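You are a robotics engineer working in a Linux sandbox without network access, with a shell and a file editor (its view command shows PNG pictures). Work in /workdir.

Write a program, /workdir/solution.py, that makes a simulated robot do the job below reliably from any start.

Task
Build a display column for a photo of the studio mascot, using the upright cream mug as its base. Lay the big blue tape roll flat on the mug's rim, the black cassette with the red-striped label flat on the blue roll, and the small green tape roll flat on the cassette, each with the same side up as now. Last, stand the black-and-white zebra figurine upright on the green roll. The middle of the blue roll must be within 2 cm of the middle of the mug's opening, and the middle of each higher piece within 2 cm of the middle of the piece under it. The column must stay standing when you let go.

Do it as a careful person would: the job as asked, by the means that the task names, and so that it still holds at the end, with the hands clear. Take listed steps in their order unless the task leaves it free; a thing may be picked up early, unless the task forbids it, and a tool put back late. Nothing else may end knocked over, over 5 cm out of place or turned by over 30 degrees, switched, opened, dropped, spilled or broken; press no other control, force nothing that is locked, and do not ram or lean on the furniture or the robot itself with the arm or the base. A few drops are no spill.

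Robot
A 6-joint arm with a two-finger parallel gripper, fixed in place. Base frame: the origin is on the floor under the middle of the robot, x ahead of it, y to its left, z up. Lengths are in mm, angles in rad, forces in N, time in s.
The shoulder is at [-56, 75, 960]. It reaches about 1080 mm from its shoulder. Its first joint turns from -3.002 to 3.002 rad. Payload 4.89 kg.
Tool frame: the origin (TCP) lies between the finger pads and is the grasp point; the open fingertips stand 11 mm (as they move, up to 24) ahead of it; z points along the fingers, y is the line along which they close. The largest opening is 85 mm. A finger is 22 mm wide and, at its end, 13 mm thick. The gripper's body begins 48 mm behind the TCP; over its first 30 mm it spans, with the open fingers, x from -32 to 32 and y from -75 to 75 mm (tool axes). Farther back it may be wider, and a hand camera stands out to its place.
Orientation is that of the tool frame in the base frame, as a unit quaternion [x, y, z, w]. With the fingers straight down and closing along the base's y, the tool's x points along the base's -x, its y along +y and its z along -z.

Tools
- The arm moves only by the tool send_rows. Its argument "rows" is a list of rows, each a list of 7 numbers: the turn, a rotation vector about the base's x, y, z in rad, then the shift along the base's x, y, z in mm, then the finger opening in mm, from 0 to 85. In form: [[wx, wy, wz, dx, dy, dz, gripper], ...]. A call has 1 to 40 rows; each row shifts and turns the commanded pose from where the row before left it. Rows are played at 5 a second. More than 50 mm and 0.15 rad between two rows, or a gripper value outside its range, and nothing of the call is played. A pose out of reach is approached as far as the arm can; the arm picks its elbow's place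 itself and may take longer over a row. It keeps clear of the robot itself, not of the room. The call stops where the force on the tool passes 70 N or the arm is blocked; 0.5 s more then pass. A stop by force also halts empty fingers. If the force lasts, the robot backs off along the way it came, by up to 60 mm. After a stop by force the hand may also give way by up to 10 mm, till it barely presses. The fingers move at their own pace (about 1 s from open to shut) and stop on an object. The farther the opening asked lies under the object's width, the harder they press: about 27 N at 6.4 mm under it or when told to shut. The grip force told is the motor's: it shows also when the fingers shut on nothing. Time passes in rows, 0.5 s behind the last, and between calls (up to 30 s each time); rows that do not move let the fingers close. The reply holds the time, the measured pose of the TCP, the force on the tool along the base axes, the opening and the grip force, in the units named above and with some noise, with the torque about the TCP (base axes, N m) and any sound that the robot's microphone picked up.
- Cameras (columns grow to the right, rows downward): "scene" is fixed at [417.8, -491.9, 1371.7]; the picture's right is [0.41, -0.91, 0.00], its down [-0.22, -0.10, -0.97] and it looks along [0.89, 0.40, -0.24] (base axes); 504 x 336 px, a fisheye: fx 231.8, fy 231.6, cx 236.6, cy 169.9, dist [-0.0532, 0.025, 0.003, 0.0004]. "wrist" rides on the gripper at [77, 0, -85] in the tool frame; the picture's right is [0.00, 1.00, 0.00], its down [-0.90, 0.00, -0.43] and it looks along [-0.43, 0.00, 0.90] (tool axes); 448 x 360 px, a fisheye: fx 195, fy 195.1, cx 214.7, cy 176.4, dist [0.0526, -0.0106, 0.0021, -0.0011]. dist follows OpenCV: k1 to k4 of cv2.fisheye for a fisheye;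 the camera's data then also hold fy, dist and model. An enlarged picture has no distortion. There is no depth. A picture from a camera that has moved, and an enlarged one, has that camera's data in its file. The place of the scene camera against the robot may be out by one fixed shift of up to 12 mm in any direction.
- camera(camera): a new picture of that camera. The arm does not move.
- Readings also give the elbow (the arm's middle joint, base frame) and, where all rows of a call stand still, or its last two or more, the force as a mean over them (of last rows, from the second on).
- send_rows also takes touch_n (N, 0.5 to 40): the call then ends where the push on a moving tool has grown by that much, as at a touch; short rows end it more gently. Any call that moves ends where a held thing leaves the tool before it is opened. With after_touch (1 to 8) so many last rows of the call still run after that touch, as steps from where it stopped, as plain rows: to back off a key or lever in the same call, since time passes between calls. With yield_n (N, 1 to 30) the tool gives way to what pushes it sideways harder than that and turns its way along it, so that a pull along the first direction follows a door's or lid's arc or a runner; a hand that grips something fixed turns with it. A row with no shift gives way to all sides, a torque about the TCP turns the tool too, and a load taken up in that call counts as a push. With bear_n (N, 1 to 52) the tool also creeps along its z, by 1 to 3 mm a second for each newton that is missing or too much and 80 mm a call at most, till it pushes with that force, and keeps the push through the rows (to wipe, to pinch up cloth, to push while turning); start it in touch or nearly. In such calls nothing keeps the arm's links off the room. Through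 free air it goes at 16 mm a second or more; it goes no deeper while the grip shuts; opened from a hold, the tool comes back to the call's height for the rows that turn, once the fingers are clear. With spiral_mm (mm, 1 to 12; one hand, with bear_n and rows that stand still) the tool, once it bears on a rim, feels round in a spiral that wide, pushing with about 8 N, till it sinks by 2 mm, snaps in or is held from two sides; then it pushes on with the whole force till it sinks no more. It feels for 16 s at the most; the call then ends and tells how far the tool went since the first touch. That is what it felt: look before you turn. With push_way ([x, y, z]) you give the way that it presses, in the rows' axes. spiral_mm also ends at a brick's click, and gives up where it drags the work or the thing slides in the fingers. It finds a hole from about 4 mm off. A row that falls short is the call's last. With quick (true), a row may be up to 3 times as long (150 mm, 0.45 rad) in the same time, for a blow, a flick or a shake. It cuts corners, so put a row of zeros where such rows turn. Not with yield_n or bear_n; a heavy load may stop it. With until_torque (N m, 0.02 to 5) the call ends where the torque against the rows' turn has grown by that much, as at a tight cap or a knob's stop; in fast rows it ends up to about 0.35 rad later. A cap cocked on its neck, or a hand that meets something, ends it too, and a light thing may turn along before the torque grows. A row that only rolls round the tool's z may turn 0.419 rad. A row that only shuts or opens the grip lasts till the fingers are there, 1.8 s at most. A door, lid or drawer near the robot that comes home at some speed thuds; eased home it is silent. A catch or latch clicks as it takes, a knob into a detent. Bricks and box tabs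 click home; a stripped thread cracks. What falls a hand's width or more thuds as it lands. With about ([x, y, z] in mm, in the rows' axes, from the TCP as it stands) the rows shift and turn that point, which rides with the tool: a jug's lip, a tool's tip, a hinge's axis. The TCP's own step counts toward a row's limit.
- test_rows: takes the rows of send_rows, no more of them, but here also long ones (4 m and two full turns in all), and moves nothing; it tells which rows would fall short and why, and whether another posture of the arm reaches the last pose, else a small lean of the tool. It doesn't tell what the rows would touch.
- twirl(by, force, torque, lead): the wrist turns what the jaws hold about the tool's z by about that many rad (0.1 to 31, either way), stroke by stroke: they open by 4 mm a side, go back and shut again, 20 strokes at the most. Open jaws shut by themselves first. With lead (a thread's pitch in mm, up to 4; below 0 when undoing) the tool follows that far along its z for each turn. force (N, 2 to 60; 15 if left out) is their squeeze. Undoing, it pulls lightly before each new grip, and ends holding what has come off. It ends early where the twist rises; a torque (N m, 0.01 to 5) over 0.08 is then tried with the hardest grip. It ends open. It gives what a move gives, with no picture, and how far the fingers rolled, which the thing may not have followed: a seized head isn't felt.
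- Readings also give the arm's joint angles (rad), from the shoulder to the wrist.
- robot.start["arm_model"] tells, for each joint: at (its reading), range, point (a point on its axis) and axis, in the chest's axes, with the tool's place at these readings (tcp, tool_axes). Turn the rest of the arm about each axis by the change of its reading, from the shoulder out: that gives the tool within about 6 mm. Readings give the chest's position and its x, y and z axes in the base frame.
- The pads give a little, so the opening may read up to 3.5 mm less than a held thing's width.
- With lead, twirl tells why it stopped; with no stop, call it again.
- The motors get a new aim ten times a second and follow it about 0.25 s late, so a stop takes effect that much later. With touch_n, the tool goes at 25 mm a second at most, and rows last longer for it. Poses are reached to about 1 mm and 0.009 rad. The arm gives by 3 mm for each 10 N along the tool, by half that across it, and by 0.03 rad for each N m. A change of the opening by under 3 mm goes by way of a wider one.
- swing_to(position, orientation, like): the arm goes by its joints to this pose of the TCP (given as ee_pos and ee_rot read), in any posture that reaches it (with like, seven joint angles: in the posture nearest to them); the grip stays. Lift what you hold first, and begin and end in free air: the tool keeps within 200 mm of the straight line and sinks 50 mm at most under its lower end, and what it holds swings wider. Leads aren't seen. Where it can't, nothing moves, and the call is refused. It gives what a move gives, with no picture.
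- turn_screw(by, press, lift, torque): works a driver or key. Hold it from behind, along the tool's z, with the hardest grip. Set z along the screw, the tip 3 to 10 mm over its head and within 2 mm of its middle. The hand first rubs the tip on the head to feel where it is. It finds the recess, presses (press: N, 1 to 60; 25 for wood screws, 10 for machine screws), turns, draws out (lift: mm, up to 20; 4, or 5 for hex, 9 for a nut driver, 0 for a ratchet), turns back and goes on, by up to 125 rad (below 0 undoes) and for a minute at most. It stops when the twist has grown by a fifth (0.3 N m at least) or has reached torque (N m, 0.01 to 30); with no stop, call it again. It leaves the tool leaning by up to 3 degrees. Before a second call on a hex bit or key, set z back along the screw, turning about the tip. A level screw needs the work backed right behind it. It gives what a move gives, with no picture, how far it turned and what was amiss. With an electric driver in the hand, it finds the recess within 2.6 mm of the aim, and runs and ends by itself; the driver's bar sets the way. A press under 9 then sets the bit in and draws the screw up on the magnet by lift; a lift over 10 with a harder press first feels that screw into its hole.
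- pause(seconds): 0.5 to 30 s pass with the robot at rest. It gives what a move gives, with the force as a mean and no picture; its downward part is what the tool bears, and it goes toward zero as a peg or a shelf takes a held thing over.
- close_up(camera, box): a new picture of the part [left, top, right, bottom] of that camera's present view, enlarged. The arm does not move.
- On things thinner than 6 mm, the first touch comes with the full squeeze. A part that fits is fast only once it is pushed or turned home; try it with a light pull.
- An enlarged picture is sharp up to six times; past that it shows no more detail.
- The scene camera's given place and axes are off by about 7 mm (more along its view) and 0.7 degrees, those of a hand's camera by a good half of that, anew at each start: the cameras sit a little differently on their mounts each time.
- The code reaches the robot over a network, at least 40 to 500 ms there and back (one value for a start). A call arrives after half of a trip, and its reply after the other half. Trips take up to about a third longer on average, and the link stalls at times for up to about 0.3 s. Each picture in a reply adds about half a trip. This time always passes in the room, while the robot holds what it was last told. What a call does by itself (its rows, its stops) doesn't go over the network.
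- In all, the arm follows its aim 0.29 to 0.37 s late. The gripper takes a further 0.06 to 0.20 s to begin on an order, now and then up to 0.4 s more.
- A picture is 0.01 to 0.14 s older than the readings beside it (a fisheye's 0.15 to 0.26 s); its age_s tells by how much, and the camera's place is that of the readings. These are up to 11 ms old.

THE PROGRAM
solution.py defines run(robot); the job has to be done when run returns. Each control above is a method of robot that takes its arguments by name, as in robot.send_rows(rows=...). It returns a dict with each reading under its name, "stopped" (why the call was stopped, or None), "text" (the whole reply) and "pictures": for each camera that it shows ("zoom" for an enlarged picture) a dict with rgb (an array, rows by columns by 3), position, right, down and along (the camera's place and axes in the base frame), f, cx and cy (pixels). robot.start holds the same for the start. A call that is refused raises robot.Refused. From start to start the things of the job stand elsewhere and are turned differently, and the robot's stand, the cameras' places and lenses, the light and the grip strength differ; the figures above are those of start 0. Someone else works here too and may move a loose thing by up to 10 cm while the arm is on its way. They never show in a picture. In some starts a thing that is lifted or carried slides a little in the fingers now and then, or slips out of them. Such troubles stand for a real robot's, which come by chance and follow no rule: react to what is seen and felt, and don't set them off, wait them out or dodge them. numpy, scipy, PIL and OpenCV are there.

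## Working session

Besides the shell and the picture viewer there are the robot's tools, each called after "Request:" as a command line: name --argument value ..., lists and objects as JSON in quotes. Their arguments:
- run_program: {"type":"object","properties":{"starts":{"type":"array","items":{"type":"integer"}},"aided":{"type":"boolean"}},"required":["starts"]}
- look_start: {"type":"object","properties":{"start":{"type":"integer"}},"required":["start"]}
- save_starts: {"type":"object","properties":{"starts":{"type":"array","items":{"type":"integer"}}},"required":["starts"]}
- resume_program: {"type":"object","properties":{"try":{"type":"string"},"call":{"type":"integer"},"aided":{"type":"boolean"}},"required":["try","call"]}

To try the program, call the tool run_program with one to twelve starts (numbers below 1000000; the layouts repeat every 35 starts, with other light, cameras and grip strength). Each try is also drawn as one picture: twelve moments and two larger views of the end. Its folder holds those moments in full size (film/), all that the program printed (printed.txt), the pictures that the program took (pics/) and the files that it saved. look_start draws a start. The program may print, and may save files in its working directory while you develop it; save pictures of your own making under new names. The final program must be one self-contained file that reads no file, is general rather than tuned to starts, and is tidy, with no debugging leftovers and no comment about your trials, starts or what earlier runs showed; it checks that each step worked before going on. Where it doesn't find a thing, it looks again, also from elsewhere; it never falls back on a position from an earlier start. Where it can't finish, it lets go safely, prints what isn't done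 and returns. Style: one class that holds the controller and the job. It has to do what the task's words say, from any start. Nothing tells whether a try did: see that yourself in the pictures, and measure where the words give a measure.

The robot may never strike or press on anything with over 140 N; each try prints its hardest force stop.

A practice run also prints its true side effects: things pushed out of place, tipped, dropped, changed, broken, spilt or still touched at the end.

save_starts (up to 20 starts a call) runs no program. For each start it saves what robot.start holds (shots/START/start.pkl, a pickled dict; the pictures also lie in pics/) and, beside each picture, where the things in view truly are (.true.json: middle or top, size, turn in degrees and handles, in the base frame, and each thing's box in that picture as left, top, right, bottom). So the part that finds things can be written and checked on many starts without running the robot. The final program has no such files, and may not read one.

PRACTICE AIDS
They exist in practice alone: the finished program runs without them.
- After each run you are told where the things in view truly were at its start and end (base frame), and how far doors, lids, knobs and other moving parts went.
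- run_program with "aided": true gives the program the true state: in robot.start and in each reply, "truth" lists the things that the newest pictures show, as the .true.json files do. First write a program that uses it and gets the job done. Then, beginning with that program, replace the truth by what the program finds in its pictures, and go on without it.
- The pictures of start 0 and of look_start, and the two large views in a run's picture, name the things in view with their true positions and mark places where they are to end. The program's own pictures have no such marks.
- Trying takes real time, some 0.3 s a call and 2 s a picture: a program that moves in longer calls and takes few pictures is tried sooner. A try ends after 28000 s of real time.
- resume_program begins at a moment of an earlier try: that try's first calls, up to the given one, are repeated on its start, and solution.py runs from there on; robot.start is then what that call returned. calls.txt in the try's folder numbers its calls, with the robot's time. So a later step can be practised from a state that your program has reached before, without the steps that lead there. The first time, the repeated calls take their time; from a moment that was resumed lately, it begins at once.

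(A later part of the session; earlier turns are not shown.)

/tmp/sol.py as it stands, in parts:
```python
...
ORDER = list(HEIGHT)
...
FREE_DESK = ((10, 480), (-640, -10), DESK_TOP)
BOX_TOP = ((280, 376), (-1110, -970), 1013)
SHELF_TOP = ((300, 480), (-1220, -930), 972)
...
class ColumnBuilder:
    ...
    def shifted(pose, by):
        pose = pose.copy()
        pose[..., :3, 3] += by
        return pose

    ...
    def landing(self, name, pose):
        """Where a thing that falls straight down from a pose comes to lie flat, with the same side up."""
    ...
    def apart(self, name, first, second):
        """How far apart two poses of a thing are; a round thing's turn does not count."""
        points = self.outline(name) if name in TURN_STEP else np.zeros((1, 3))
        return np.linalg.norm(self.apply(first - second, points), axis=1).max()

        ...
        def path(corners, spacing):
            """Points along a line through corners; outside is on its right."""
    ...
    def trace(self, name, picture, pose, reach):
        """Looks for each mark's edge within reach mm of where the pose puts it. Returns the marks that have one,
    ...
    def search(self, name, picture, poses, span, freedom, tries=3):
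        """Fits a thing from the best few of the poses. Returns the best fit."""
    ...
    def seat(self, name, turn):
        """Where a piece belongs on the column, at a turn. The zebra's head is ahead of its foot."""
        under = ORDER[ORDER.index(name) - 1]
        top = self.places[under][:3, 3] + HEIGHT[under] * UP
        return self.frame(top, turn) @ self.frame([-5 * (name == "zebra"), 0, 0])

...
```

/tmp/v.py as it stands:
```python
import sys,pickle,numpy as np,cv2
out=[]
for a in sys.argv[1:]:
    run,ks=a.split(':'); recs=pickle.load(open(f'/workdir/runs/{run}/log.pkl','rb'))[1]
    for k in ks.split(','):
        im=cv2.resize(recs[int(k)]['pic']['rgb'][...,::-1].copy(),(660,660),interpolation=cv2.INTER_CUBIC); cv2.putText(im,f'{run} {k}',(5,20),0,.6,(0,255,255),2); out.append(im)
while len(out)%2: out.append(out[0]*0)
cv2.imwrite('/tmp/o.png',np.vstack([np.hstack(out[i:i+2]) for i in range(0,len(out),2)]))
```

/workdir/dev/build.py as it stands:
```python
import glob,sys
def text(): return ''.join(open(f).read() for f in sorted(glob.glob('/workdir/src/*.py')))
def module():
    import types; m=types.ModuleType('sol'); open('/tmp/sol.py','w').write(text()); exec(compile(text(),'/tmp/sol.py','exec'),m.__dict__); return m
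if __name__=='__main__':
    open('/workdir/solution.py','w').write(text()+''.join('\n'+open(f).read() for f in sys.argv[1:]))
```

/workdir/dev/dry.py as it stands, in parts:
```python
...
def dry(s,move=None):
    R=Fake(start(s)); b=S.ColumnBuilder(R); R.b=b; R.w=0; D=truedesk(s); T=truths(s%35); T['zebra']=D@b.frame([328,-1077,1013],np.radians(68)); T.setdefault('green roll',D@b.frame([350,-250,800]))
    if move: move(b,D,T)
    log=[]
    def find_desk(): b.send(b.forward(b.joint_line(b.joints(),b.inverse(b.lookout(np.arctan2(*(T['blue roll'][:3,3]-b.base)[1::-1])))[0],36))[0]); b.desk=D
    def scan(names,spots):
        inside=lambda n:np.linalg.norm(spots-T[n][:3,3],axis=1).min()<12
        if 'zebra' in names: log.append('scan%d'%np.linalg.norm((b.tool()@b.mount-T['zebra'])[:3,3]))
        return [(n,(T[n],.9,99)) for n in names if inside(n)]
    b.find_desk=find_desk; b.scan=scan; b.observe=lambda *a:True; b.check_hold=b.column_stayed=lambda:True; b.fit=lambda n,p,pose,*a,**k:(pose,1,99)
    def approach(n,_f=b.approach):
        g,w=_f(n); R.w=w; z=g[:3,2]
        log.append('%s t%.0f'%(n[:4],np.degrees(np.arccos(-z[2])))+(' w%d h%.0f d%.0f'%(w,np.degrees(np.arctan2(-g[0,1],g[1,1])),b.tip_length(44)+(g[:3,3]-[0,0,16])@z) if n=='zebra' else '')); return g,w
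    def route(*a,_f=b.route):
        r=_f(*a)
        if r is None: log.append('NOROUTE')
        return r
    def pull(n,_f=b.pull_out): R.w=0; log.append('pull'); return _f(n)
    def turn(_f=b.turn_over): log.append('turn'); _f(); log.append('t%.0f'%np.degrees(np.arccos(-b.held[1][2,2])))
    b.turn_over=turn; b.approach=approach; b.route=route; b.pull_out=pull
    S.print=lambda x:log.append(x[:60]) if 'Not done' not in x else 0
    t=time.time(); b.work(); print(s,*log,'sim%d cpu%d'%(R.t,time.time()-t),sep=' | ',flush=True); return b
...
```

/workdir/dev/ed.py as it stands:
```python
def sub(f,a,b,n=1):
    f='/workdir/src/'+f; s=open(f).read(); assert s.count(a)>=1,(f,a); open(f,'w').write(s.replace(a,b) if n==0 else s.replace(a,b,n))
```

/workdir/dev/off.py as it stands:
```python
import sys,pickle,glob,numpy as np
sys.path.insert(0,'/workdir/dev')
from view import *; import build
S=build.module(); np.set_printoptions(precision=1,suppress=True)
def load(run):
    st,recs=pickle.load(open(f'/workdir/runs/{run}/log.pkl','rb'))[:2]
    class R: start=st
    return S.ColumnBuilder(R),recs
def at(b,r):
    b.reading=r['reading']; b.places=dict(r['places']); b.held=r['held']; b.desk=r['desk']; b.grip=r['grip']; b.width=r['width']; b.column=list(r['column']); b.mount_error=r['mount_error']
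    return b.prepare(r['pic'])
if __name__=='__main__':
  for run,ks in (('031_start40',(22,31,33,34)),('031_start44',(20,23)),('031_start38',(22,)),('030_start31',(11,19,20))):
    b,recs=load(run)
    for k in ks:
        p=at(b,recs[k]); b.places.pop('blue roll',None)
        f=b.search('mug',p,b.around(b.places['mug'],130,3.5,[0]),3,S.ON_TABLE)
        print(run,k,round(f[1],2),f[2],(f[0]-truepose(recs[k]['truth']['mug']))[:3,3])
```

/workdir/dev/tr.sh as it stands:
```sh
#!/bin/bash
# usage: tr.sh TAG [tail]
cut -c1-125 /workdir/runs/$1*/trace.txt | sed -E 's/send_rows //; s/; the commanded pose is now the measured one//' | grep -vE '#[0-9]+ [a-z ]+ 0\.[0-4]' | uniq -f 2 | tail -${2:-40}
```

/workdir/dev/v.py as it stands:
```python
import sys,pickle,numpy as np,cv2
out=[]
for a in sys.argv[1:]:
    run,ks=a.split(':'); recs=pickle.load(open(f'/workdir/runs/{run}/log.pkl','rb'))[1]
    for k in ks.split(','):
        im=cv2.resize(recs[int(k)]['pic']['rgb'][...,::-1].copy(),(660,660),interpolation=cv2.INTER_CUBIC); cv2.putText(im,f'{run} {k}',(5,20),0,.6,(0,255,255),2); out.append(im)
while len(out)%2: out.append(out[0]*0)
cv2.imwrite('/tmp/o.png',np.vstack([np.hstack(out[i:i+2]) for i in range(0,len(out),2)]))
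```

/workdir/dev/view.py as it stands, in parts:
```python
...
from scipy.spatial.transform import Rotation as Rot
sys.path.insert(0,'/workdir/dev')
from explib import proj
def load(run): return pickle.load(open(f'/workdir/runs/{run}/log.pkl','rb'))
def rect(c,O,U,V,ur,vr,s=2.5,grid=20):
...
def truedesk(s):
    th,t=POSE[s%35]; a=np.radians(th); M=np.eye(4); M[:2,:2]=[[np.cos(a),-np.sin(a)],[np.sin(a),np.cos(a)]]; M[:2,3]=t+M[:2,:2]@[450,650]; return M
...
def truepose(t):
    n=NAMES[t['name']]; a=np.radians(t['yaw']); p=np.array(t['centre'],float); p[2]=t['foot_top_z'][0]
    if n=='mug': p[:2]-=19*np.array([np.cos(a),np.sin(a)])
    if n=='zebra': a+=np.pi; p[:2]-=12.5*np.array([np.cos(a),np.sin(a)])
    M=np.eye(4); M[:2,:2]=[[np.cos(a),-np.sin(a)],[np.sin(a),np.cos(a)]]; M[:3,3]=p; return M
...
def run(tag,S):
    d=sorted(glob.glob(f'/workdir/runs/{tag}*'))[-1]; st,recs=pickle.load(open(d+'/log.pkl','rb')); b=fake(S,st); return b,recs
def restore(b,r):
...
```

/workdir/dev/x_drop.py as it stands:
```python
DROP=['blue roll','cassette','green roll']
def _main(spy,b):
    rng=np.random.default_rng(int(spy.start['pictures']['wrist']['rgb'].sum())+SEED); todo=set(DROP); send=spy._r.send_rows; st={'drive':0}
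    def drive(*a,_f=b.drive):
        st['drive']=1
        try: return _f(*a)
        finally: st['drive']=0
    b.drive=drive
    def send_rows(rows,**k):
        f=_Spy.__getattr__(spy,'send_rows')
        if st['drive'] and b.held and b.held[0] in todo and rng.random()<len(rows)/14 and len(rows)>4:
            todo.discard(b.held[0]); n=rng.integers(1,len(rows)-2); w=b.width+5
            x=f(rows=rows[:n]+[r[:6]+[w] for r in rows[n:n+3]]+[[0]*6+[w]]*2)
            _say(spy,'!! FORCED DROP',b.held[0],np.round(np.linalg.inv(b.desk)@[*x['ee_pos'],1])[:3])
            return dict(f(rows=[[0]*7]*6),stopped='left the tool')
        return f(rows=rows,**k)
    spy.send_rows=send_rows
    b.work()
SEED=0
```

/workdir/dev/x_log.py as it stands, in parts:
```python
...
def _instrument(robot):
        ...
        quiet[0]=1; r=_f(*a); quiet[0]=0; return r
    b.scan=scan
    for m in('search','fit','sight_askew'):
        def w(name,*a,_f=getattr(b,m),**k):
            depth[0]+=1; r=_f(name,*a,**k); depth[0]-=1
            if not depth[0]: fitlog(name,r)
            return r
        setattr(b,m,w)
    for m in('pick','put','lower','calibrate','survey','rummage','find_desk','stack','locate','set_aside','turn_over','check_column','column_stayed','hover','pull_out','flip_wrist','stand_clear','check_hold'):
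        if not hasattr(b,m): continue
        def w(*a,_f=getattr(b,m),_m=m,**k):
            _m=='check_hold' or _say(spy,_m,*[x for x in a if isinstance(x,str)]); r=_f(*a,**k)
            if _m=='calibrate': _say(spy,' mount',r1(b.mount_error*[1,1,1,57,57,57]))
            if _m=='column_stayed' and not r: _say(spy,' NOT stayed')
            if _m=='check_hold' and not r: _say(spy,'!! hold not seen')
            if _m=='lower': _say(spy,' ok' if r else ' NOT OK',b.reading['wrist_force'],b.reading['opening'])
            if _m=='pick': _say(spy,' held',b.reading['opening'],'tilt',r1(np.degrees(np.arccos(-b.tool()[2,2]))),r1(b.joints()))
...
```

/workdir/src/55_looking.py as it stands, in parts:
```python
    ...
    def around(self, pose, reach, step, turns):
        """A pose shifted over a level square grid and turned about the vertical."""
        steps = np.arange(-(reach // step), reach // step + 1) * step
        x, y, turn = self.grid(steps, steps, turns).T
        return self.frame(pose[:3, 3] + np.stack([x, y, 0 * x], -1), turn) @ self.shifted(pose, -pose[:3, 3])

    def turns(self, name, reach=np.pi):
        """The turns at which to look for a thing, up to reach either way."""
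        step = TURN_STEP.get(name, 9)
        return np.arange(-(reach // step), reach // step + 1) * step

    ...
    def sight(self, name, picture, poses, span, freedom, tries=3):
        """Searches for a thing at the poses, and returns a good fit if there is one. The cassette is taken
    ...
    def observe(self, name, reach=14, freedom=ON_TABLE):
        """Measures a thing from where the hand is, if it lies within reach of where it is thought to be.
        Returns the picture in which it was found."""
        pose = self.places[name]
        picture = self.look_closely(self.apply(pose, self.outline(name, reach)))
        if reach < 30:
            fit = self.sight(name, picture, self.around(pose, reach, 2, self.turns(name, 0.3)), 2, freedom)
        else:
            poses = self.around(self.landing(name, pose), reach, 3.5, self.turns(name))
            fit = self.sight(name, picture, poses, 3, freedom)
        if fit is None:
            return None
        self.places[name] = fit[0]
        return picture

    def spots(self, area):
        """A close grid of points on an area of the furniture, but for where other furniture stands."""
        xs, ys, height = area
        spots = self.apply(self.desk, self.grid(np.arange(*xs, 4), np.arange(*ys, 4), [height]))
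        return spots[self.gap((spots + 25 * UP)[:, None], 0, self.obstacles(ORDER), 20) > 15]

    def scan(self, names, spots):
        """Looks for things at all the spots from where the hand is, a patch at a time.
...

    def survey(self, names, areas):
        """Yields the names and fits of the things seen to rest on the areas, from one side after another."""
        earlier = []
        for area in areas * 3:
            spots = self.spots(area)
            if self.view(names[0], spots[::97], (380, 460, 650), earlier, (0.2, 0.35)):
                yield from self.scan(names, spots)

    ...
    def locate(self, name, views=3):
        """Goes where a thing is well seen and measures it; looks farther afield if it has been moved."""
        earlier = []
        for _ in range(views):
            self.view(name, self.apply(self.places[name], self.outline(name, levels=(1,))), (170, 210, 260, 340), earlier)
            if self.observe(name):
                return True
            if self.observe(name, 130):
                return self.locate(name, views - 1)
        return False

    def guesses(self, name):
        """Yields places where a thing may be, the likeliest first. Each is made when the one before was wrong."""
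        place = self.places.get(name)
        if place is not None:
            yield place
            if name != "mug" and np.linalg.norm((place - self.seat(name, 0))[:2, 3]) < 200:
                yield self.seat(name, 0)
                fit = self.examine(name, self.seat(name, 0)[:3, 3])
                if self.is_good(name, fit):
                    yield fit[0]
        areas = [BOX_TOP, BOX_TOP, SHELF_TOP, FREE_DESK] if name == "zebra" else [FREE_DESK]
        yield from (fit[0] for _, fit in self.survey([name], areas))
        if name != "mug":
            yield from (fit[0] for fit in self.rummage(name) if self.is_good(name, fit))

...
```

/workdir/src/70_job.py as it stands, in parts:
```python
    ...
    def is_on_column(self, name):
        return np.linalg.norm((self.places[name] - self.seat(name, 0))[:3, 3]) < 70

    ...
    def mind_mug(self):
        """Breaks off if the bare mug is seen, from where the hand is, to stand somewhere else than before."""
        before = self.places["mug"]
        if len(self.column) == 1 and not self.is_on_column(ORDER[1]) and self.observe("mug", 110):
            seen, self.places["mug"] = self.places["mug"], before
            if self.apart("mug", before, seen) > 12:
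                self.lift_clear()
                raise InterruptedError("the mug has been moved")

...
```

View /tmp/o.png

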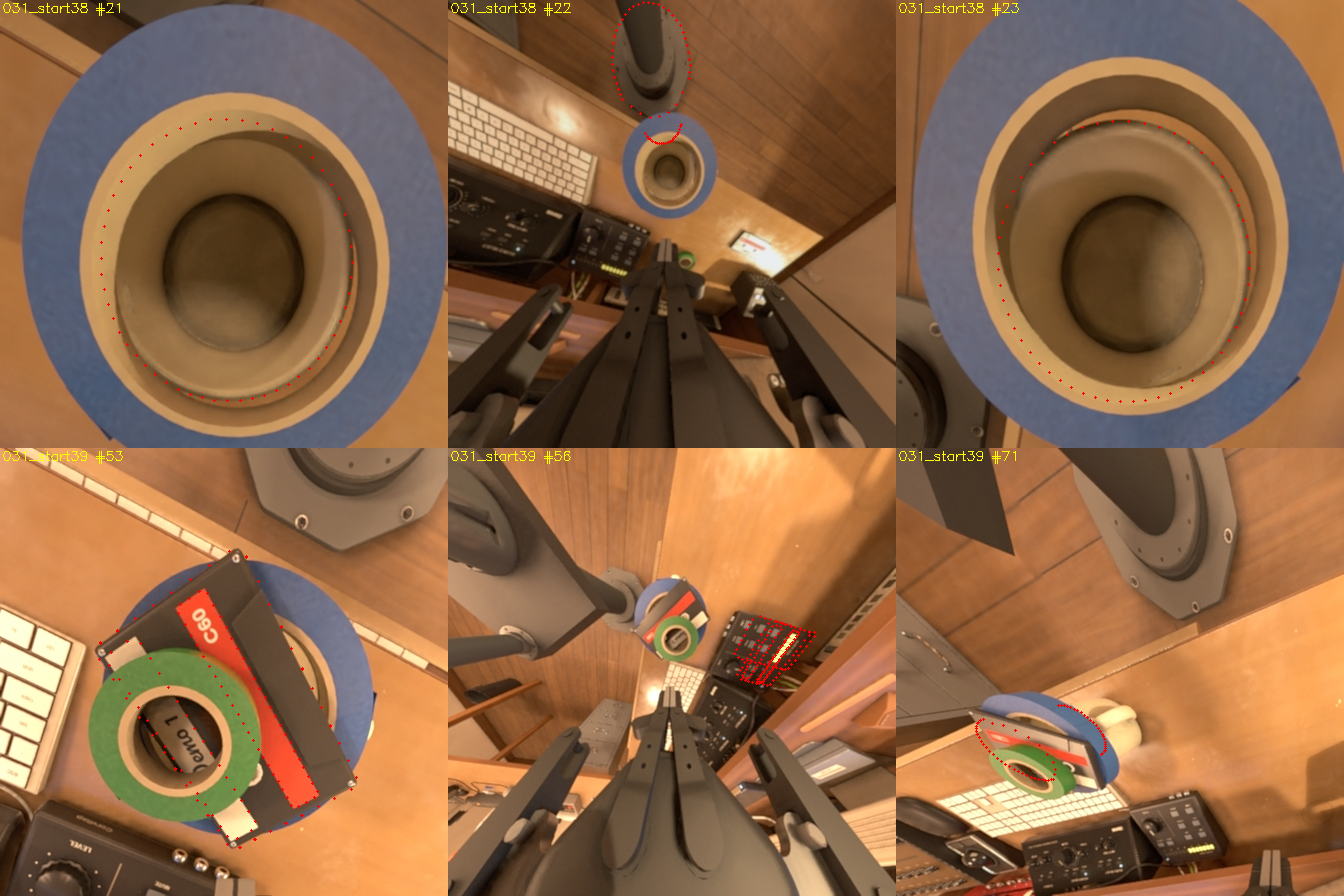

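```bash
cd /workdir; cat > /tmp/e17.py <<'E'
import sys; sys.path.insert(0,'/tmp')
from ed import sub
sub('55_looking.py','''        if reach < 30:
            fit = self.sight(name, picture, self.around(pose, reach, 2, self.turns(name, 0.3)), 2, freedom)
        else:
            poses = self.around(self.landing(name, pose), reach, 3.5, self.turns(name))
            fit = self.sight(name, picture, poses, 3, freedom)
''','''        fit = self.sight(name, picture, self.around(pose, reach, 2, self.turns(name, 0.3)), 2, freedom)
''')
sub('55_looking.py','''    def survey(self, names, areas):
''','''    def look_about(self, name):
        """Looks, from where the hand is, for a thing that rests a little way from where it was. Returns its pose."""
        areas = [self.spots(area) for area in (FREE_DESK, BOX_TOP, SHELF_TOP)]
        if name != "mug":
            areas.append(self.around(self.seat(name, 0), 40, 4, [0])[:, :3, 3])
        areas = [spots[np.linalg.norm((spots - self.places[name][:3, 3])[:, :2], axis=1) < 119] for spots in areas]
        fits = [fit for spots in areas if len(spots) for _, fit in self.scan([name], spots)]
        return max(fits, key=self.merit)[0] if fits else None

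    def survey(self, names, areas):
''')
sub('55_looking.py','''            if self.observe(name, 130):
                return self.locate(name, views - 1)
''','''            pose = self.look_about(name)
            if pose is not None:
                self.places[name] = pose
                return self.locate(name, views - 1)
''')
sub('55_looking.py','''                yield self.seat(name, 0)
                fit =''','''                fit =''')
sub('70_job.py','''        before = self.places["mug"]
        if len(self.column) == 1 and not self.is_on_column(ORDER[1]) and self.observe("mug", 110):
            seen, self.places["mug"] = self.places["mug"], before
            if self.apart("mug", before, seen) > 12:
''','''        if len(self.column) == 1 and not self.is_on_column(ORDER[1]):
            seen = self.look_about("mug")
            if seen is not None and self.apart("mug", self.places["mug"], seen) > 12:
''')
E
python3 /tmp/e17.py; cd dev; python3 build.py x_log.py x_drop.py; sed -i 's/^    b.find_desk=find_desk;/    b.look_about=lambda n:None; b.find_desk=find_desk;/' dry.py; python3 - <<'E'
from off import *
import time
for run,k,n in (('031_start38',22,'mug'),('031_start38',22,'blue roll'),('031_start39',56,'green roll'),('031_start44',25,'blue roll'),('031_start40',31,'mug')):
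    b,recs=load(run); p=at(b,recs[k]); b.look_closely=lambda x:p
    if run[-2:]=='44': b.places['mug']=truepose(recs[k]['truth']['mug']); b.places[n]=b.shifted(truepose(recs[k]['truth'][n]),[30,30,0])
    t=time.time(); f=b.look_about(n); print(run,n,None if f is None else (f-truepose(recs[k]['truth'][n]))[:3,3],time.time()-t)
E
```

```text
031_start38 mug None 0.24243402481079102
031_start38 blue roll [-0.6 -0.4  0. ] 0.29923319816589355
031_start39 green roll [-0.6  0.5  0. ] 0.30820608139038086
031_start44 blue roll [-0.4 -1.1  0. ] 0.45108723640441895
031_start40 mug None 0.19509100914001465
```

Request:
run_program --starts '[38,39,40,44,45,46]' --aided true

```text
start 38: the program ran to its end; ended at 632 s after 273 calls; force stops 0; side effects: none; picture: runs/032_start38/film.png
truly, at the start (base frame, mm): masking tape middle [764.0, 1.0, 812.0], turned 41.0 degrees; mug middle [614.0, -99.0, 847.0], turned -96.0 degrees; cassette middle [875.0, 78.0, 804.0], turned -135.0 degrees; insulating tape middle [865.0, -118.0, 809.0], turned 97.0 degrees; zebra figurine middle [402.0, -706.0, 1056.0], turned -157.0 degrees; direct box middle [415.0, -684.0, 992.0], turned -140.0 degrees; ctrl key middle [357.0, -398.0, 807.0], slid to -0.0 (shut 0.0, open 2.0); controller cue knob middle [438.0, -549.0, 876.0], turned to 160.0 degrees (shut 0.0, open 270.0); controller talk level knob middle [466.0, -517.0, 873.0], turned to 100.0 degrees (shut 0.0, open 270.0); shift key middle [371.0, -409.0, 809.0], slid to -0.0 (shut 0.0, open 2.0); pad 0 key middle [283.0, -468.0, 807.0], slid to -0.0 (shut 0.0, open 2.0); return key middle [380.0, -425.0, 810.0], slid to -0.0 (shut 0.0, open 2.0); controller volume knob middle [514.0, -472.0, 877.0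], turned to 100.0 degrees (shut 0.0, open 270.0)
truly, at the end (base frame, mm): masking tape middle [616.0, -82.0, 907.0], turned 106.0 degrees; mug middle [614.0, -99.0, 847.0], turned -96.0 degrees; cassette middle [610.0, -88.0, 924.0], turned -50.0 degrees; insulating tape middle [617.0, -81.0, 938.0], turned 84.0 degrees; zebra figurine middle [619.0, -76.0, 991.0], turned -110.0 degrees
truly, parts that move: ctrl key slides from 0 (shut) to 2 (open) mm: -0 at the start, -0 to -0 on the way, -0 at the end; controller cue knob turns from 0 (shut) to 270 (open) degrees: 160 at the start, 160 to 160 on the way, 160 at the end; controller talk level knob turns from 0 (shut) to 270 (open) degrees: 100 at the start, 100 to 100 on the way, 100 at the end; shift key slides from 0 (shut) to 2 (open) mm: -0 at the start, -0 to -0 on the way, -0 at the end; pad 0 key slides from 0 (shut) to 2 (open) mm: -0 at the start, -0 to -0 on the way, -0 at the end; return key slides from 0 (shut) to 2 (open) mm: -0 at the start, -0 to -0 on the way, -0 at the end; controller volume knob turns from 0 (shut) to 270 (open) degrees: 100 at the start, 100 to 100 on the way, 100 at the end; recorder record button slides from 0 (shut) to 2 (open) mm: -0 at the start, -0 to -0 on the way, -0 at the end
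Trying again: the blue roll slipped out of the fingers.
Trying again: the cassette slipped out of the fingers.
Trying again: the green roll slipped out of the fingers.
The column stands.

start 39: the program ran to its end; ended at 573 s after 234 calls; force stops 0; side effects: none; picture: runs/032_start39/film.png
truly, at the start (base frame, mm): masking tape middle [479.0, -256.0, 812.0], turned -163.0 degrees; mug middle [319.0, -322.0, 847.0], turned 54.0 degrees; cassette middle [629.0, -119.0, 804.0], turned -135.0 degrees; insulating tape middle [738.0, -278.0, 809.0], turned 49.0 degrees; zebra figurine middle [119.0, -918.0, 1056.0], turned -157.0 degrees; controller volume knob middle [231.0, -684.0, 877.0], turned to 100.0 degrees (shut 0.0, open 270.0); controller phones knob middle [270.0, -649.0, 875.0], turned to 0.0 degrees (shut 0.0, open 270.0); controller talk level knob middle [183.0, -729.0, 873.0], turned to 100.0 degrees (shut 0.0, open 270.0); slim hard drive middle [269.0, -832.0, 980.0], turned -135.0 degrees; controller trim b knob middle [306.0, -603.0, 869.0], turned to 150.0 degrees (shut 0.0, open 270.0); computer middle [454.0, -805.0, 1221.0], turned -135.0 degrees; controller cue knob middle [155.0, -761.0, 876.0], turned to 160.0 degrees (shut 0.0, open 270.0); controller trim a knob middle [323.0, -587.0, 869.0], turned to 135.0 degrees (shut 0.0, open 270.0); direct box middle [132.0, -896.0, 992.0], turned -140.0 degrees; menu key middle [96.0, -589.0, 807.0], slid to -0.0 (shut 0.0, open 2.0); space bar middle [164.0, -525.0, 807.0], slid to -0.0 (shut 0.0, open 2.0)
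truly, at the end (base frame, mm): masking tape middle [308.0, -337.0, 907.0], turned 165.0 degrees; mug middle [319.0, -322.0, 847.0], turned 54.0 degrees; cassette middle [304.0, -340.0, 924.0], turned -170.0 degrees; insulating tape middle [307.0, -338.0, 938.0], turned 26.0 degrees; zebra figurine middle [313.0, -339.0, 991.0], turned 150.0 degrees
truly, parts that move: controller volume knob turns from 0 (shut) to 270 (open) degrees: 100 at the start, 100 to 100 on the way, 100 at the end; controller phones knob turns from 0 (shut) to 270 (open) degrees: 0 at the start, 0 to 0 on the way, 0 at the end; controller talk level knob turns from 0 (shut) to 270 (open) degrees: 100 at the start, 100 to 100 on the way, 100 at the end; controller trim b knob turns from 0 (shut) to 270 (open) degrees: 150 at the start, 150 to 150 on the way, 150 at the end; controller cue knob turns from 0 (shut) to 270 (open) degrees: 160 at the start, 160 to 160 on the way, 160 at the end; controller trim a knob turns from 0 (shut) to 270 (open) degrees: 135 at the start, 135 to 135 on the way, 135 at the end; menu key slides from 0 (shut) to 2 (open) mm: -0 at the start, -0 to -0 on the way, -0 at the end; space bar slides from 0 (shut) to 2 (open) mm: -0 at the start, -0 to -0 on the way, -0 at the end
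Trying again: the blue roll slipped out of the fingers.
Trying again: the cassette slipped out of the fingers.
Trying again: the green roll slipped out of the fingers.
The column stands.

start 40: the program ran to its end; ended at 601 s after 231 calls; force stops 0; side effects: none; picture: runs/032_start40/film.png
truly, at the start (base frame, mm): masking tape middle [742.0, -21.0, 812.0], turned -135.0 degrees; mug middle [833.0, -139.0, 847.0], turned 135.0 degrees; cassette middle [867.0, 120.0, 804.0], turned -135.0 degrees; insulating tape middle [929.0, -78.0, 809.0], turned 136.0 degrees; zebra figurine middle [402.0, -706.0, 1056.0], turned -157.0 degrees; wooden shim middle [764.0, -361.0, 973.0], turned -149.0 degrees; ctrl key middle [531.0, -233.0, 807.0], slid to -0.0 (shut 0.0, open 2.0); shift key middle [536.0, -252.0, 809.0], slid to -0.0 (shut 0.0, open 2.0); caps key middle [552.0, -262.0, 810.0], slid to -0.0 (shut 0.0, open 2.0); fn key middle [514.0, -249.0, 807.0], slid to -0.0 (shut 0.0, open 2.0); interface level dial middle [677.0, -296.0, 846.0], turned to 130.0 degrees (shut 0.0, open 270.0); tab key middle [566.0, -274.0, 812.0], slid to -0.0 (shut 0.0, open 2.0); alt key middle [497.0, -265.0, 807.0], slid to -0.0 (shut 0.0, open 2.0); 1 key middle [569.0, -297.0, 814.0], slid to -0.0 (shut 0.0, open 2.0); x key middle [501.0, -286.0, 809.0], slid to -0.0 (shut 0.0, open 2.0); w key middle [536.0, -303.0, 812.0], slid to -0.0 (shut 0.0, open 2.0)
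truly, at the end (base frame, mm): masking tape middle [849.0, -152.0, 907.0], turned 63.0 degrees; mug middle [838.0, -136.0, 847.0], turned 134.0 degrees; cassette middle [851.0, -149.0, 924.0], turned -60.0 degrees; insulating tape middle [851.0, -149.0, 938.0], turned -86.0 degrees; zebra figurine middle [858.0, -154.0, 991.0], turned 150.0 degrees
truly, parts that move: ctrl key slides from 0 (shut) to 2 (open) mm: -0 at the start, -0 to -0 on the way, -0 at the end; shift key slides from 0 (shut) to 2 (open) mm: -0 at the start, -0 to -0 on the way, -0 at the end; caps key slides from 0 (shut) to 2 (open) mm: -0 at the start, -0 to -0 on the way, -0 at the end; fn key slides from 0 (shut) to 2 (open) mm: -0 at the start, -0 to -0 on the way, -0 at the end; interface level dial turns from 0 (shut) to 270 (open) degrees: 130 at the start, 130 to 130 on the way, 130 at the end; tab key slides from 0 (shut) to 2 (open) mm: -0 at the start, -0 to -0 on the way, -0 at the end; alt key slides from 0 (shut) to 2 (open) mm: -0 at the start, -0 to -0 on the way, -0 at the end; 1 key slides from 0 (shut) to 2 (open) mm: -0 at the start, -0 to -0 on the way, -0 at the end
Trying again: the arm was stopped on its way: left the tool.
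Trying again: the cassette slipped out of the fingers.
Trying again: the green roll slipped out of the fingers.
The column stands.

start 44: the program ran to its end; ended at 208 s after 105 calls; force stops 0; side effects: none; picture: runs/032_start44/film.png
truly, at the start (base frame, mm): masking tape middle [640.0, 410.0, 812.0], turned -90.0 degrees; mug middle [642.0, 245.0, 847.0], turned -9.0 degrees; cassette middle [595.0, 534.0, 804.0], turned -90.0 degrees; insulating tape middle [882.0, 467.0, 809.0], turned 106.0 degrees; zebra figurine middle [884.0, -315.0, 1056.0], turned -112.0 degrees
truly, at the end (base frame, mm): masking tape middle [661.0, 282.0, 856.0], turned 139.0 degrees; mug middle [642.0, 243.0, 847.0], turned -10.0 degrees; cassette middle [595.0, 534.0, 804.0], turned -90.0 degrees; insulating tape middle [882.0, 467.0, 809.0], turned 106.0 degrees; zebra figurine middle [884.0, -315.0, 1056.0], turned -112.0 degrees
truly, parts that move: interface level dial turns from 0 (shut) to 270 (open) degrees: 130 at the start, 130 to 130 on the way, 130 at the end; piano c 2 key turns from 0 (shut) to 3 (open) degrees: -0 at the start, -0 to -0 on the way, -0 at the end; interface link button slides from 0 (shut) to 2 (open) mm: -0 at the start, -0 to -0 on the way, -0 at the end; interface cut button slides from 0 (shut) to 2 (open) mm: -0 at the start, -0 to -0 on the way, -0 at the end; interface 48v button slides from 0 (shut) to 2 (open) mm: -0 at the start, -0 to -0 on the way, -0 at the end; interface mute button slides from 0 (shut) to 2 (open) mm: -0 at the start, -0 to -0 on the way, -0 at the end; interface phase button slides from 0 (shut) to 2 (open) mm: -0 at the start, -0 to -0 on the way, -0 at the end; recorder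 record button slides from 0 (shut) to 2 (open) mm: -0 at the start, -0 to -0 on the way, -0 at the end
Trying again: the blue roll slipped out of the fingers.
Stopped: the blue roll was not found.
Not done: blue roll, cassette, green roll, zebra not on the column.

start 45: the program ran to its end; ended at 386 s after 196 calls; force stops 0; side effects: none; picture: runs/032_start45/film.png
truly, at the start (base frame, mm): masking tape middle [730.0, -35.0, 812.0], turned 134.0 degrees; mug middle [621.0, -127.0, 847.0], turned 130.0 degrees; cassette middle [798.0, 100.0, 804.0], turned -135.0 degrees; insulating tape middle [916.0, -112.0, 809.0], turned -42.0 degrees; zebra figurine middle [402.0, -706.0, 1056.0], turned -157.0 degrees
truly, at the end (base frame, mm): masking tape middle [633.0, -142.0, 907.0], turned 69.0 degrees; mug middle [622.0, -127.0, 847.0], turned 129.0 degrees; cassette middle [633.0, -143.0, 924.0], turned -160.0 degrees; insulating tape middle [633.0, -142.0, 938.0], turned -65.0 degrees; zebra figurine middle [637.0, -137.0, 991.0], turned -120.0 degrees
truly, parts that move: interface level dial turns from 0 (shut) to 270 (open) degrees: 130 at the start, 130 to 130 on the way, 130 at the end; piano c 2 key turns from 0 (shut) to 3 (open) degrees: -0 at the start, -0 to -0 on the way, -0 at the end; piano d 2 key turns from 0 (shut) to 3 (open) degrees: -0 at the start, -0 to -0 on the way, -0 at the end; piano e 2 key turns from 0 (shut) to 3 (open) degrees: -0 at the start, -0 to -0 on the way, -0 at the end; interface link button slides from 0 (shut) to 2 (open) mm: -0 at the start, -0 to -0 on the way, -0 at the end; interface cut button slides from 0 (shut) to 2 (open) mm: -0 at the start, -0 to -0 on the way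, -0 at the end; interface 48v button slides from 0 (shut) to 2 (open) mm: -0 at the start, -0 to -0 on the way, -0 at the end; interface mute button slides from 0 (shut) to 2 (open) mm: -0 at the start, -0 to -0 on the way, -0 at the end
Trying again: the blue roll slipped out of the fingers.
Trying again: the cassette slipped out of the fingers.
The column stands.

start 46: the program ran to its end; ended at 779 s after 343 calls; force stops 0; side effects: insulating tape tipped; picture: runs/032_start46/film.png
truly, at the start (base frame, mm): masking tape middle [696.0, 33.0, 812.0], turned 115.0 degrees; mug middle [587.0, -82.0, 847.0], turned 153.0 degrees; cassette middle [813.0, 140.0, 804.0], turned -135.0 degrees; insulating tape middle [909.0, -27.0, 809.0], turned 43.0 degrees; zebra figurine middle [367.0, -671.0, 1056.0], turned -157.0 degrees
truly, at the end (base frame, mm): masking tape middle [603.0, -90.0, 907.0], turned 108.0 degrees; mug middle [587.0, -82.0, 847.0], turned 153.0 degrees; cassette middle [603.0, -90.0, 924.0], turned -130.0 degrees; insulating tape middle [603.0, -92.0, 938.0], turned -103.0 degrees; zebra figurine middle [607.0, -84.0, 991.0], turned -120.0 degrees
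truly, parts that move: interface level dial turns from 0 (shut) to 270 (open) degrees: 130 at the start, 130 to 130 on the way, 130 at the end; piano c 2 key turns from 0 (shut) to 3 (open) degrees: -0 at the start, -0 to -0 on the way, -0 at the end; piano d 2 key turns from 0 (shut) to 3 (open) degrees: -0 at the start, -0 to -0 on the way, -0 at the end; piano e 2 key turns from 0 (shut) to 3 (open) degrees: -0 at the start, -0 to -0 on the way, -0 at the end; interface link button slides from 0 (shut) to 2 (open) mm: -0 at the start, -0 to -0 on the way, -0 at the end; interface cut button slides from 0 (shut) to 2 (open) mm: -0 at the start, -0 to -0 on the way, -0 at the end; recorder record button slides from 0 (shut) to 2 (open) mm: -0 at the start, -0 to -0 on the way, -0 at the end; interface 48v button slides from 0 (shut) to 2 (open) mm: -0 at the start, -0 to -0 on the way, -0 at the end
Trying again: the cassette slipped out of the fingers.
Trying again: the cassette did not stay on its end.
Trying again: held like that, the cassette could not be turned over.
Trying again: held like that, the cassette could not be turned over.
Trying again: the green roll slipped out of the fingers.
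The column stands.
```

```bash
cd /workdir/dev; cat > drops.py <<'E'
import sys,glob,pickle,re,numpy as np
sys.path.insert(0,'/workdir/dev')
from view import *
np.set_printoptions(suppress=True,precision=0)
for tag in sys.argv[1:]:
  for d in sorted(glob.glob(f'/workdir/runs/{tag}*')):
    L=open(d+'/trace.txt').read().split('\n')
    ev=[(int(l.split()[0]),l) for l in L if 'left the tool' in l or 'FORCED' in l]
    if not ev: continue
    st,recs=pickle.load(open(d+'/log.pkl','rb'))[:2]
    D=np.linalg.inv(truedesk(int(d.split('start')[1]))); last=-9
    for n,l in ev:
        if n-last<4: continue
        last=n; b=[r for r in recs if r['call']<=n]
        if not b or not b[-1]['held']: continue
        name=b[-1]['held'][0]; k0=len(b); aft=[]
        for r in recs[k0:]:
            if r['held']: break
            aft.append(r)
        if not aft: print(d.split('/')[-1],name,'still held'); continue
        t=aft[min(2,len(aft)-1)]['truth'][name]; mug=(D@truepose(aft[0]['truth']['mug']))[:2,3]
        p=np.array([float(x) for x in re.search(r'\[([-\d., ]+)\]',l).group(1).replace(',',' ').split()])
        if 'FORCED' not in l: p=(D@[*p,1])[:3]
        acts=[w for x in L if x and x.split()[0].isdigit() and n<=int(x.split()[0])<=aft[-1]['call'] for w in x.split()[2:3] if w in('survey','rummage','pull_out','pick','examine')]
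        print(d.split('/')[-1],'#%d'%k0,'F' if 'FORCED' in l else 'real',name,'tcp',p,'->',(D@[*t['centre'],1])[:3],'tilt',t['tilt'],'mug',mug,'%ds'%(aft[-1]['reading']['clock']-b[-1]['reading']['clock']),*acts)
E
python3 drops.py 032; sed -i "s/'rummage',/'rummage','examine',/" x_log.py; ./tr.sh 032_start44 400 | tac | sed '/FORCED/q' | tac | head -30;  ./tr.sh 032_start40 400 | grep -A32 -m1 FORCED; 
```

```text
032_start38 #22 F blue roll tcp [ 105. -424. 1003.] -> [ 142. -410.  812.] tilt 180 mug [  42. -471.] 36s pick
032_start38 #46 F cassette tcp [  33. -471.  951.] -> [ 136. -372.  804.] tilt 180 mug [  42. -471.] 115s survey pick
032_start38 #84 F green roll tcp [  28. -472.  968.] -> [  50. -455.  938.] tilt 0 mug [  42. -471.] 40s pick
032_start39 #28 F blue roll tcp [ 168. -352.  950.] -> [ 148. -347.  812.] tilt 0 mug [  56. -521.] 41s pick
032_start39 #48 F cassette tcp [ 127. -150.  968.] -> [ 124. -142.  804.] tilt 0 mug [  56. -521.] 40s pick
032_start39 #66 F green roll tcp [  43. -529.  964.] -> [  69. -540.  938.] tilt 0 mug [  56. -521.] 42s pick
032_start40 blue roll still held
032_start40 #34 F cassette tcp [ 233. -350.  954.] -> [ 232. -353.  924.] tilt 0 mug [ 257. -354.] 42s pick
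032_start40 #51 F green roll tcp [ 243. -358.  968.] -> [ 254. -257.  809.] tilt 0 mug [ 257. -354.] 122s pick pull_out
032_start44 #20 F blue roll tcp [  98. -470.  944.] -> [ 111. -468.  856.] tilt 90 mug [  73. -504.] 115s survey rummage
032_start45 #20 F blue roll tcp [ 126. -479.  937.] -> [ 105. -393.  812.] tilt 0 mug [  98. -502.] 39s pick
032_start45 #44 F cassette tcp [  46. -211.  965.] -> [  46. -214.  804.] tilt 0 mug [  98. -502.] 32s pick
032_start46 #29 F cassette tcp [  77. -489.  954.] -> [  24. -364.  804.] tilt 180 mug [  90. -487.] 97s survey pick
032_start46 #103 F green roll tcp [ 219. -290.  977.] -> [ 246. -349.  809.] tilt 180 mug [  90. -487.] 39s pick
40 88 !! FORCED DROP blue roll [  98. -470.  944.]
41 90 locate blue roll
53 107   #27 blue roll 0.54 7 err [18.8, -24.9, 4.0] tilt 0.0/90
60 120 survey
81 143 rummage blue roll
104 198 stand_clear
105 208 end cpu 56
42 102 !! FORCED DROP blue roll [ 216. -396.  937.]
43 104 check_column
43 104 locate mug
45 111   #20 mug 0.98 55 err [-0.8, 1.2, 0.0] tilt 0.0/0
45 111 stack blue roll
45 111 put
46 111   #21 blue roll 0.95 56 err [-0.4, 4.0, 19.3] tilt 16.4/16
46 111   #21 blue roll 1.0 59 err [-0.7, 4.2, 18.8] tilt 16.8/16
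46 111 hover
47 118 column_stayed
48 118  NOT stayed
48 118 check_column
48 118 locate mug
50 122   #23 mug 0.78 49 err [-1.0, -0.7, 0.0] tilt 0.0/0
51 122   #24 blue roll 0.98 58 err [-0.2, -0.5, 1.4] tilt 0.4/1
51 122 hover
52 126 column_stayed
53 126  NOT stayed
54 126   #26 blue roll 0.85 41 err [0.5, 0.1, 1.1] tilt 0.7/1
54 126   #26 blue roll 0.85 41 err [0.4, 0.1, 1.0] tilt 0.6/1
54 126 lower
57 135   touch [876.1, -115.3, 941.9] [-0.1, 0.4, 1.8] [0.01, 0.02, -0.03]
58 135   #27 blue roll 0.81 22 err [-0.5, -0.2, -0.2] tilt 0.5/0
58 135   #27 blue roll 0.85 22 err [-1.0, 0.0, -0.6] tilt 1.4/0
60 140  ok [-0.4, -0.7, 0.6] 33.7
61 144 locate blue roll
63 150   #28 blue roll 0.98 78 err [-0.1, 0.2, 0.0] tilt 0.0/0
63 150 stack cassette
63 150 locate cassette
65 154   #29 cassette 0.99 123 err [-0.4, 0.8, 0.0] tilt 0.0/0
65 154 pick cassette
68 163   #30 cassette 1.0 124 err [-0.6, 1.0, 0.0] tilt 0.0/0
71 169   #31 cassette 0.96 119 err [-0.6, 0.7, 0.0] tilt 0.0/0
```

```bash
cd /workdir/dev; ./tr.sh 032_start46 600 | grep -A125 -m1 "turn_over" | grep -v -E "locate|hover|check_column|blue roll|stack" | cut -c1-100 | head -80
```

```text
115 242 turn_over
117 249   #53 cassette 0.93 28 err [-0.3, -2.4, 46.7] tilt 87.6/88
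117 249 lower
120 257   touch [781.7, 96.4, 879.3] [-0.4, -0.1, 0.1] [0.04, 0.01, -0.02]
121 257   #54 cassette 0.53 16 err [-0.5, -2.8, 47.7] tilt 89.6/90
121 257   #54 cassette 1.0 38 err [-0.8, 11.1, 43.7] tilt 74.8/90
121 257   #54 cassette 1.0 38 err [-0.8, 10.8, 44.9] tilt 74.8/90
122 260  NOT OK [0.5, -0.3, 0.0] 64.0
124 263   #55 cassette 1.0 38 err [-0.5, 10.2, 46.1] tilt 72.5/88
124 263 lower
128 275   touch [781.1, 93.8, 882.8] [0.8, -0.5, 1.0] [-0.02, 0.03, 0.03]
129 275   #56 cassette 1.0 38 err [-0.6, 8.3, 44.0] tilt 89.6/105
131 279  ok [0.3, 0.9, 0.6] 78.0
137 294   #59 cassette 0.82 33 err [0.4, -1.5, 0.0] tilt 180.0/180
139 302   #60 cassette 1.0 40 err [0.3, 0.1, 0.0] tilt 180.0/180
143 313   #62 cassette 0.92 37 err [0.4, -0.6, 0.0] tilt 180.0/180
143 313 pick cassette
146 320   #63 cassette 0.95 38 err [0.1, -1.3, 0.0] tilt 180.0/180
149 327   #64 cassette 0.82 33 err [-0.1, -1.8, -8.7] tilt 0.0/180
149 327   #64 cassette 0.82 33 err [-0.3, -1.8, -8.7] tilt 0.0/180
149 327   #64 cassette 0.82 33 err [0.2, -1.3, 0.0] tilt 180.0/180
156 340   #65 cassette 0.66 19 err [-0.8, -1.5, -0.1] tilt 179.3/180
156 340   #65 cassette 0.65 20 err [0.1, -5.0, -1.2] tilt 179.3/180
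156 340   #65 cassette 0.79 30 err [4.1, 6.3, -17.0] tilt 156.6/180
156 340  held 64.3 tilt 40.1 [0.2, 0.8, 1.2, 1.9, 2.3, 1.8]
156 340 turn_over
158 348   #66 cassette 1.0 14 err [4.2, 11.2, 48.1] tilt 93.2/112
158 348 !! hold not seen
160 350   #67 cassette 1.0 14 err [3.7, 10.7, 48.2] tilt 92.6/111
160 350 !! hold not seen
162 353   #68 cassette 1.0 14 err [3.3, 11.6, 47.9] tilt 92.8/112
162 353 !! hold not seen
162 353 set_aside
164 356   #69 cassette 1.0 14 err [4.1, 11.4, 47.8] tilt 92.8/112
164 356 !! hold not seen
164 356 lower
167 362   touch [850.7, 162.7, 883.9] [0.7, -0.3, 0.7] [-0.03, -0.06, 0.0]
168 362   #70 cassette 1.0 14 err [4.1, 10.6, 47.7] tilt 93.3/112
168 362 !! hold not seen
170 366  ok [0.0, -0.6, -0.5] 78.1
174 376   #72 cassette 0.8 32 err [-1.5, -1.2, 0.0] tilt 180.0/180
176 383   #73 cassette 1.0 40 err [-0.3, -0.0, 0.0] tilt 180.0/180
180 394   #75 cassette 1.0 40 err [-0.3, -0.2, 0.0] tilt 180.0/180
180 394 pick cassette
183 400   #76 cassette 0.88 35 err [-0.1, -1.1, 0.0] tilt 180.0/180
186 407   #77 cassette 0.72 29 err [-0.9, -1.2, 0.0] tilt 180.0/180
192 418   #78 cassette 0.9 27 err [0.4, -3.0, -0.6] tilt 179.7/180
192 418  held 63.8 tilt 34.0 [0.3, 1.1, 0.7, 1.6, 2.1, 1.9]
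192 418 turn_over
194 423   #79 cassette 1.0 30 err [1.0, -2.3, 46.6] tilt 90.1/90
194 423 lower
198 433   touch [837.7, 152.7, 878.1] [0.4, -0.4, 0.7] [0.02, 0.0, -0.02]
199 433   #80 cassette 0.77 23 err [0.1, -2.3, 46.2] tilt 90.2/90
199 433   #80 cassette 0.82 28 err [0.2, -2.5, 29.7] tilt 91.0/90
199 433   #80 cassette 0.79 27 err [0.1, -2.3, 29.2] tilt 91.2/90
200 436  NOT OK [0.0, -0.7, -1.0] 63.8
201 439 set_aside
203 471   #81 cassette 0.74 25 err [0.8, -2.0, 32.0] tilt 89.9/91
203 471   #81 cassette 0.97 31 err [0.7, -1.3, 44.8] tilt 91.1/91
203 471   #81 cassette 1.0 31 err [0.7, -1.7, 46.1] tilt 90.8/91
203 471 lower
209 484   touch [851.2, 167.5, 882.6] [0.0, 0.5, 0.5] [0.03, -0.01, 0.0]
210 484   #82 cassette 0.75 24 err [0.2, -2.1, 45.7] tilt 91.8/92
210 484   #82 cassette 0.8 28 err [0.5, -2.7, 30.6] tilt 91.7/92
212 489  ok [-0.1, -0.8, 0.7] 77.6
215 499   #83 cassette 0.83 103 err [0.6, -4.5, 50.4] tilt 91.3/90
219 511   #85 cassette 0.85 105 err [0.3, -4.3, 50.4] tilt 91.3/90
219 511 pick cassette
222 520   #86 cassette 0.93 115 err [0.2, -4.3, 50.4] tilt 91.3/90
225 526   #87 cassette 0.91 113 err [0.2, -4.1, 50.4] tilt 91.3/90
231 536   #88 cassette 0.92 98 err [0.3, -3.9, 50.4] tilt 90.2/90
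231 536  held 63.9 tilt 51.2 [0.3, 1.2, 0.5, 1.3, 2.4, -1.1]
231 536 put
232 536   #89 cassette 0.92 98 err [0.2, -3.9, 50.3] tilt 90.2/90
234 545 column_stayed
236 545   #91 cassette 0.76 81 err [0.5, 0.1, 1.8] tilt 0.5/0
236 545   #91 cassette 0.76 81 err [0.6, 0.2, 1.7] tilt 0.6/0
236 545 lower
239 554   touch [600.0, -94.2, 943.0] [-0.3, -0.5, 0.0] [-0.03, -0.02, 0.01]
240 554   #92 cassette 0.72 76 err [-1.1, -0.8, 1.2] tilt 0.6/0
```

```bash
cd /workdir/dev; grep -E "blue roll.*tilt" ../runs/032_start38/trace.txt | tail -2; grep -E "#[0-9]+ green roll (1.0|0.9)" ../runs/032_start46/trace.txt | cut -c1-80 | tail -12; python3 v.py 032_start46:95,96,106,107
```

```text
174 406   #75 blue roll 0.96 24 err [0.0, 0.5, 0.0] tilt 0.0/180
226 522   #94 blue roll 0.93 28 err [0.7, -0.1, 0.0] tilt 0.0/180
270 625   #102 green roll 1.0 54 err [1.0, -0.5, 0.0] tilt 0.3/0
275 635   #104 green roll 0.97 62 err [0.6, -0.3, 0.0] tilt 0.0/180
277 639   #105 green roll 1.0 64 err [0.3, 0.2, 0.0] tilt 0.0/180
281 646   #107 green roll 1.0 64 err [0.6, 0.3, 0.0] tilt 0.0/180
284 658   #108 green roll 1.0 64 err [0.4, 0.0, 0.0] tilt 0.0/180
287 664   #109 green roll 1.0 64 err [0.0, 0.0, 0.0] tilt 0.0/180
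294 676   #110 green roll 1.0 54 err [0.4, -0.2, 1.1] tilt 0.1/180
295 676   #111 green roll 1.0 54 err [0.5, -0.2, 1.0] tilt 0.1/180
299 682   #113 green roll 0.98 53 err [0.3, -0.4, 0.6] tilt 0.4/180
304 690   #114 green roll 1.0 54 err [0.1, -0.4, 0.1] tilt 0.4/180
309 700   #115 green roll 1.0 64 err [-0.2, 0.1, 0.0] tilt 0.0/180
328 749   #122 green roll 0.97 34 err [-0.1, 0.0, 0.0] tilt 0.0/180
```

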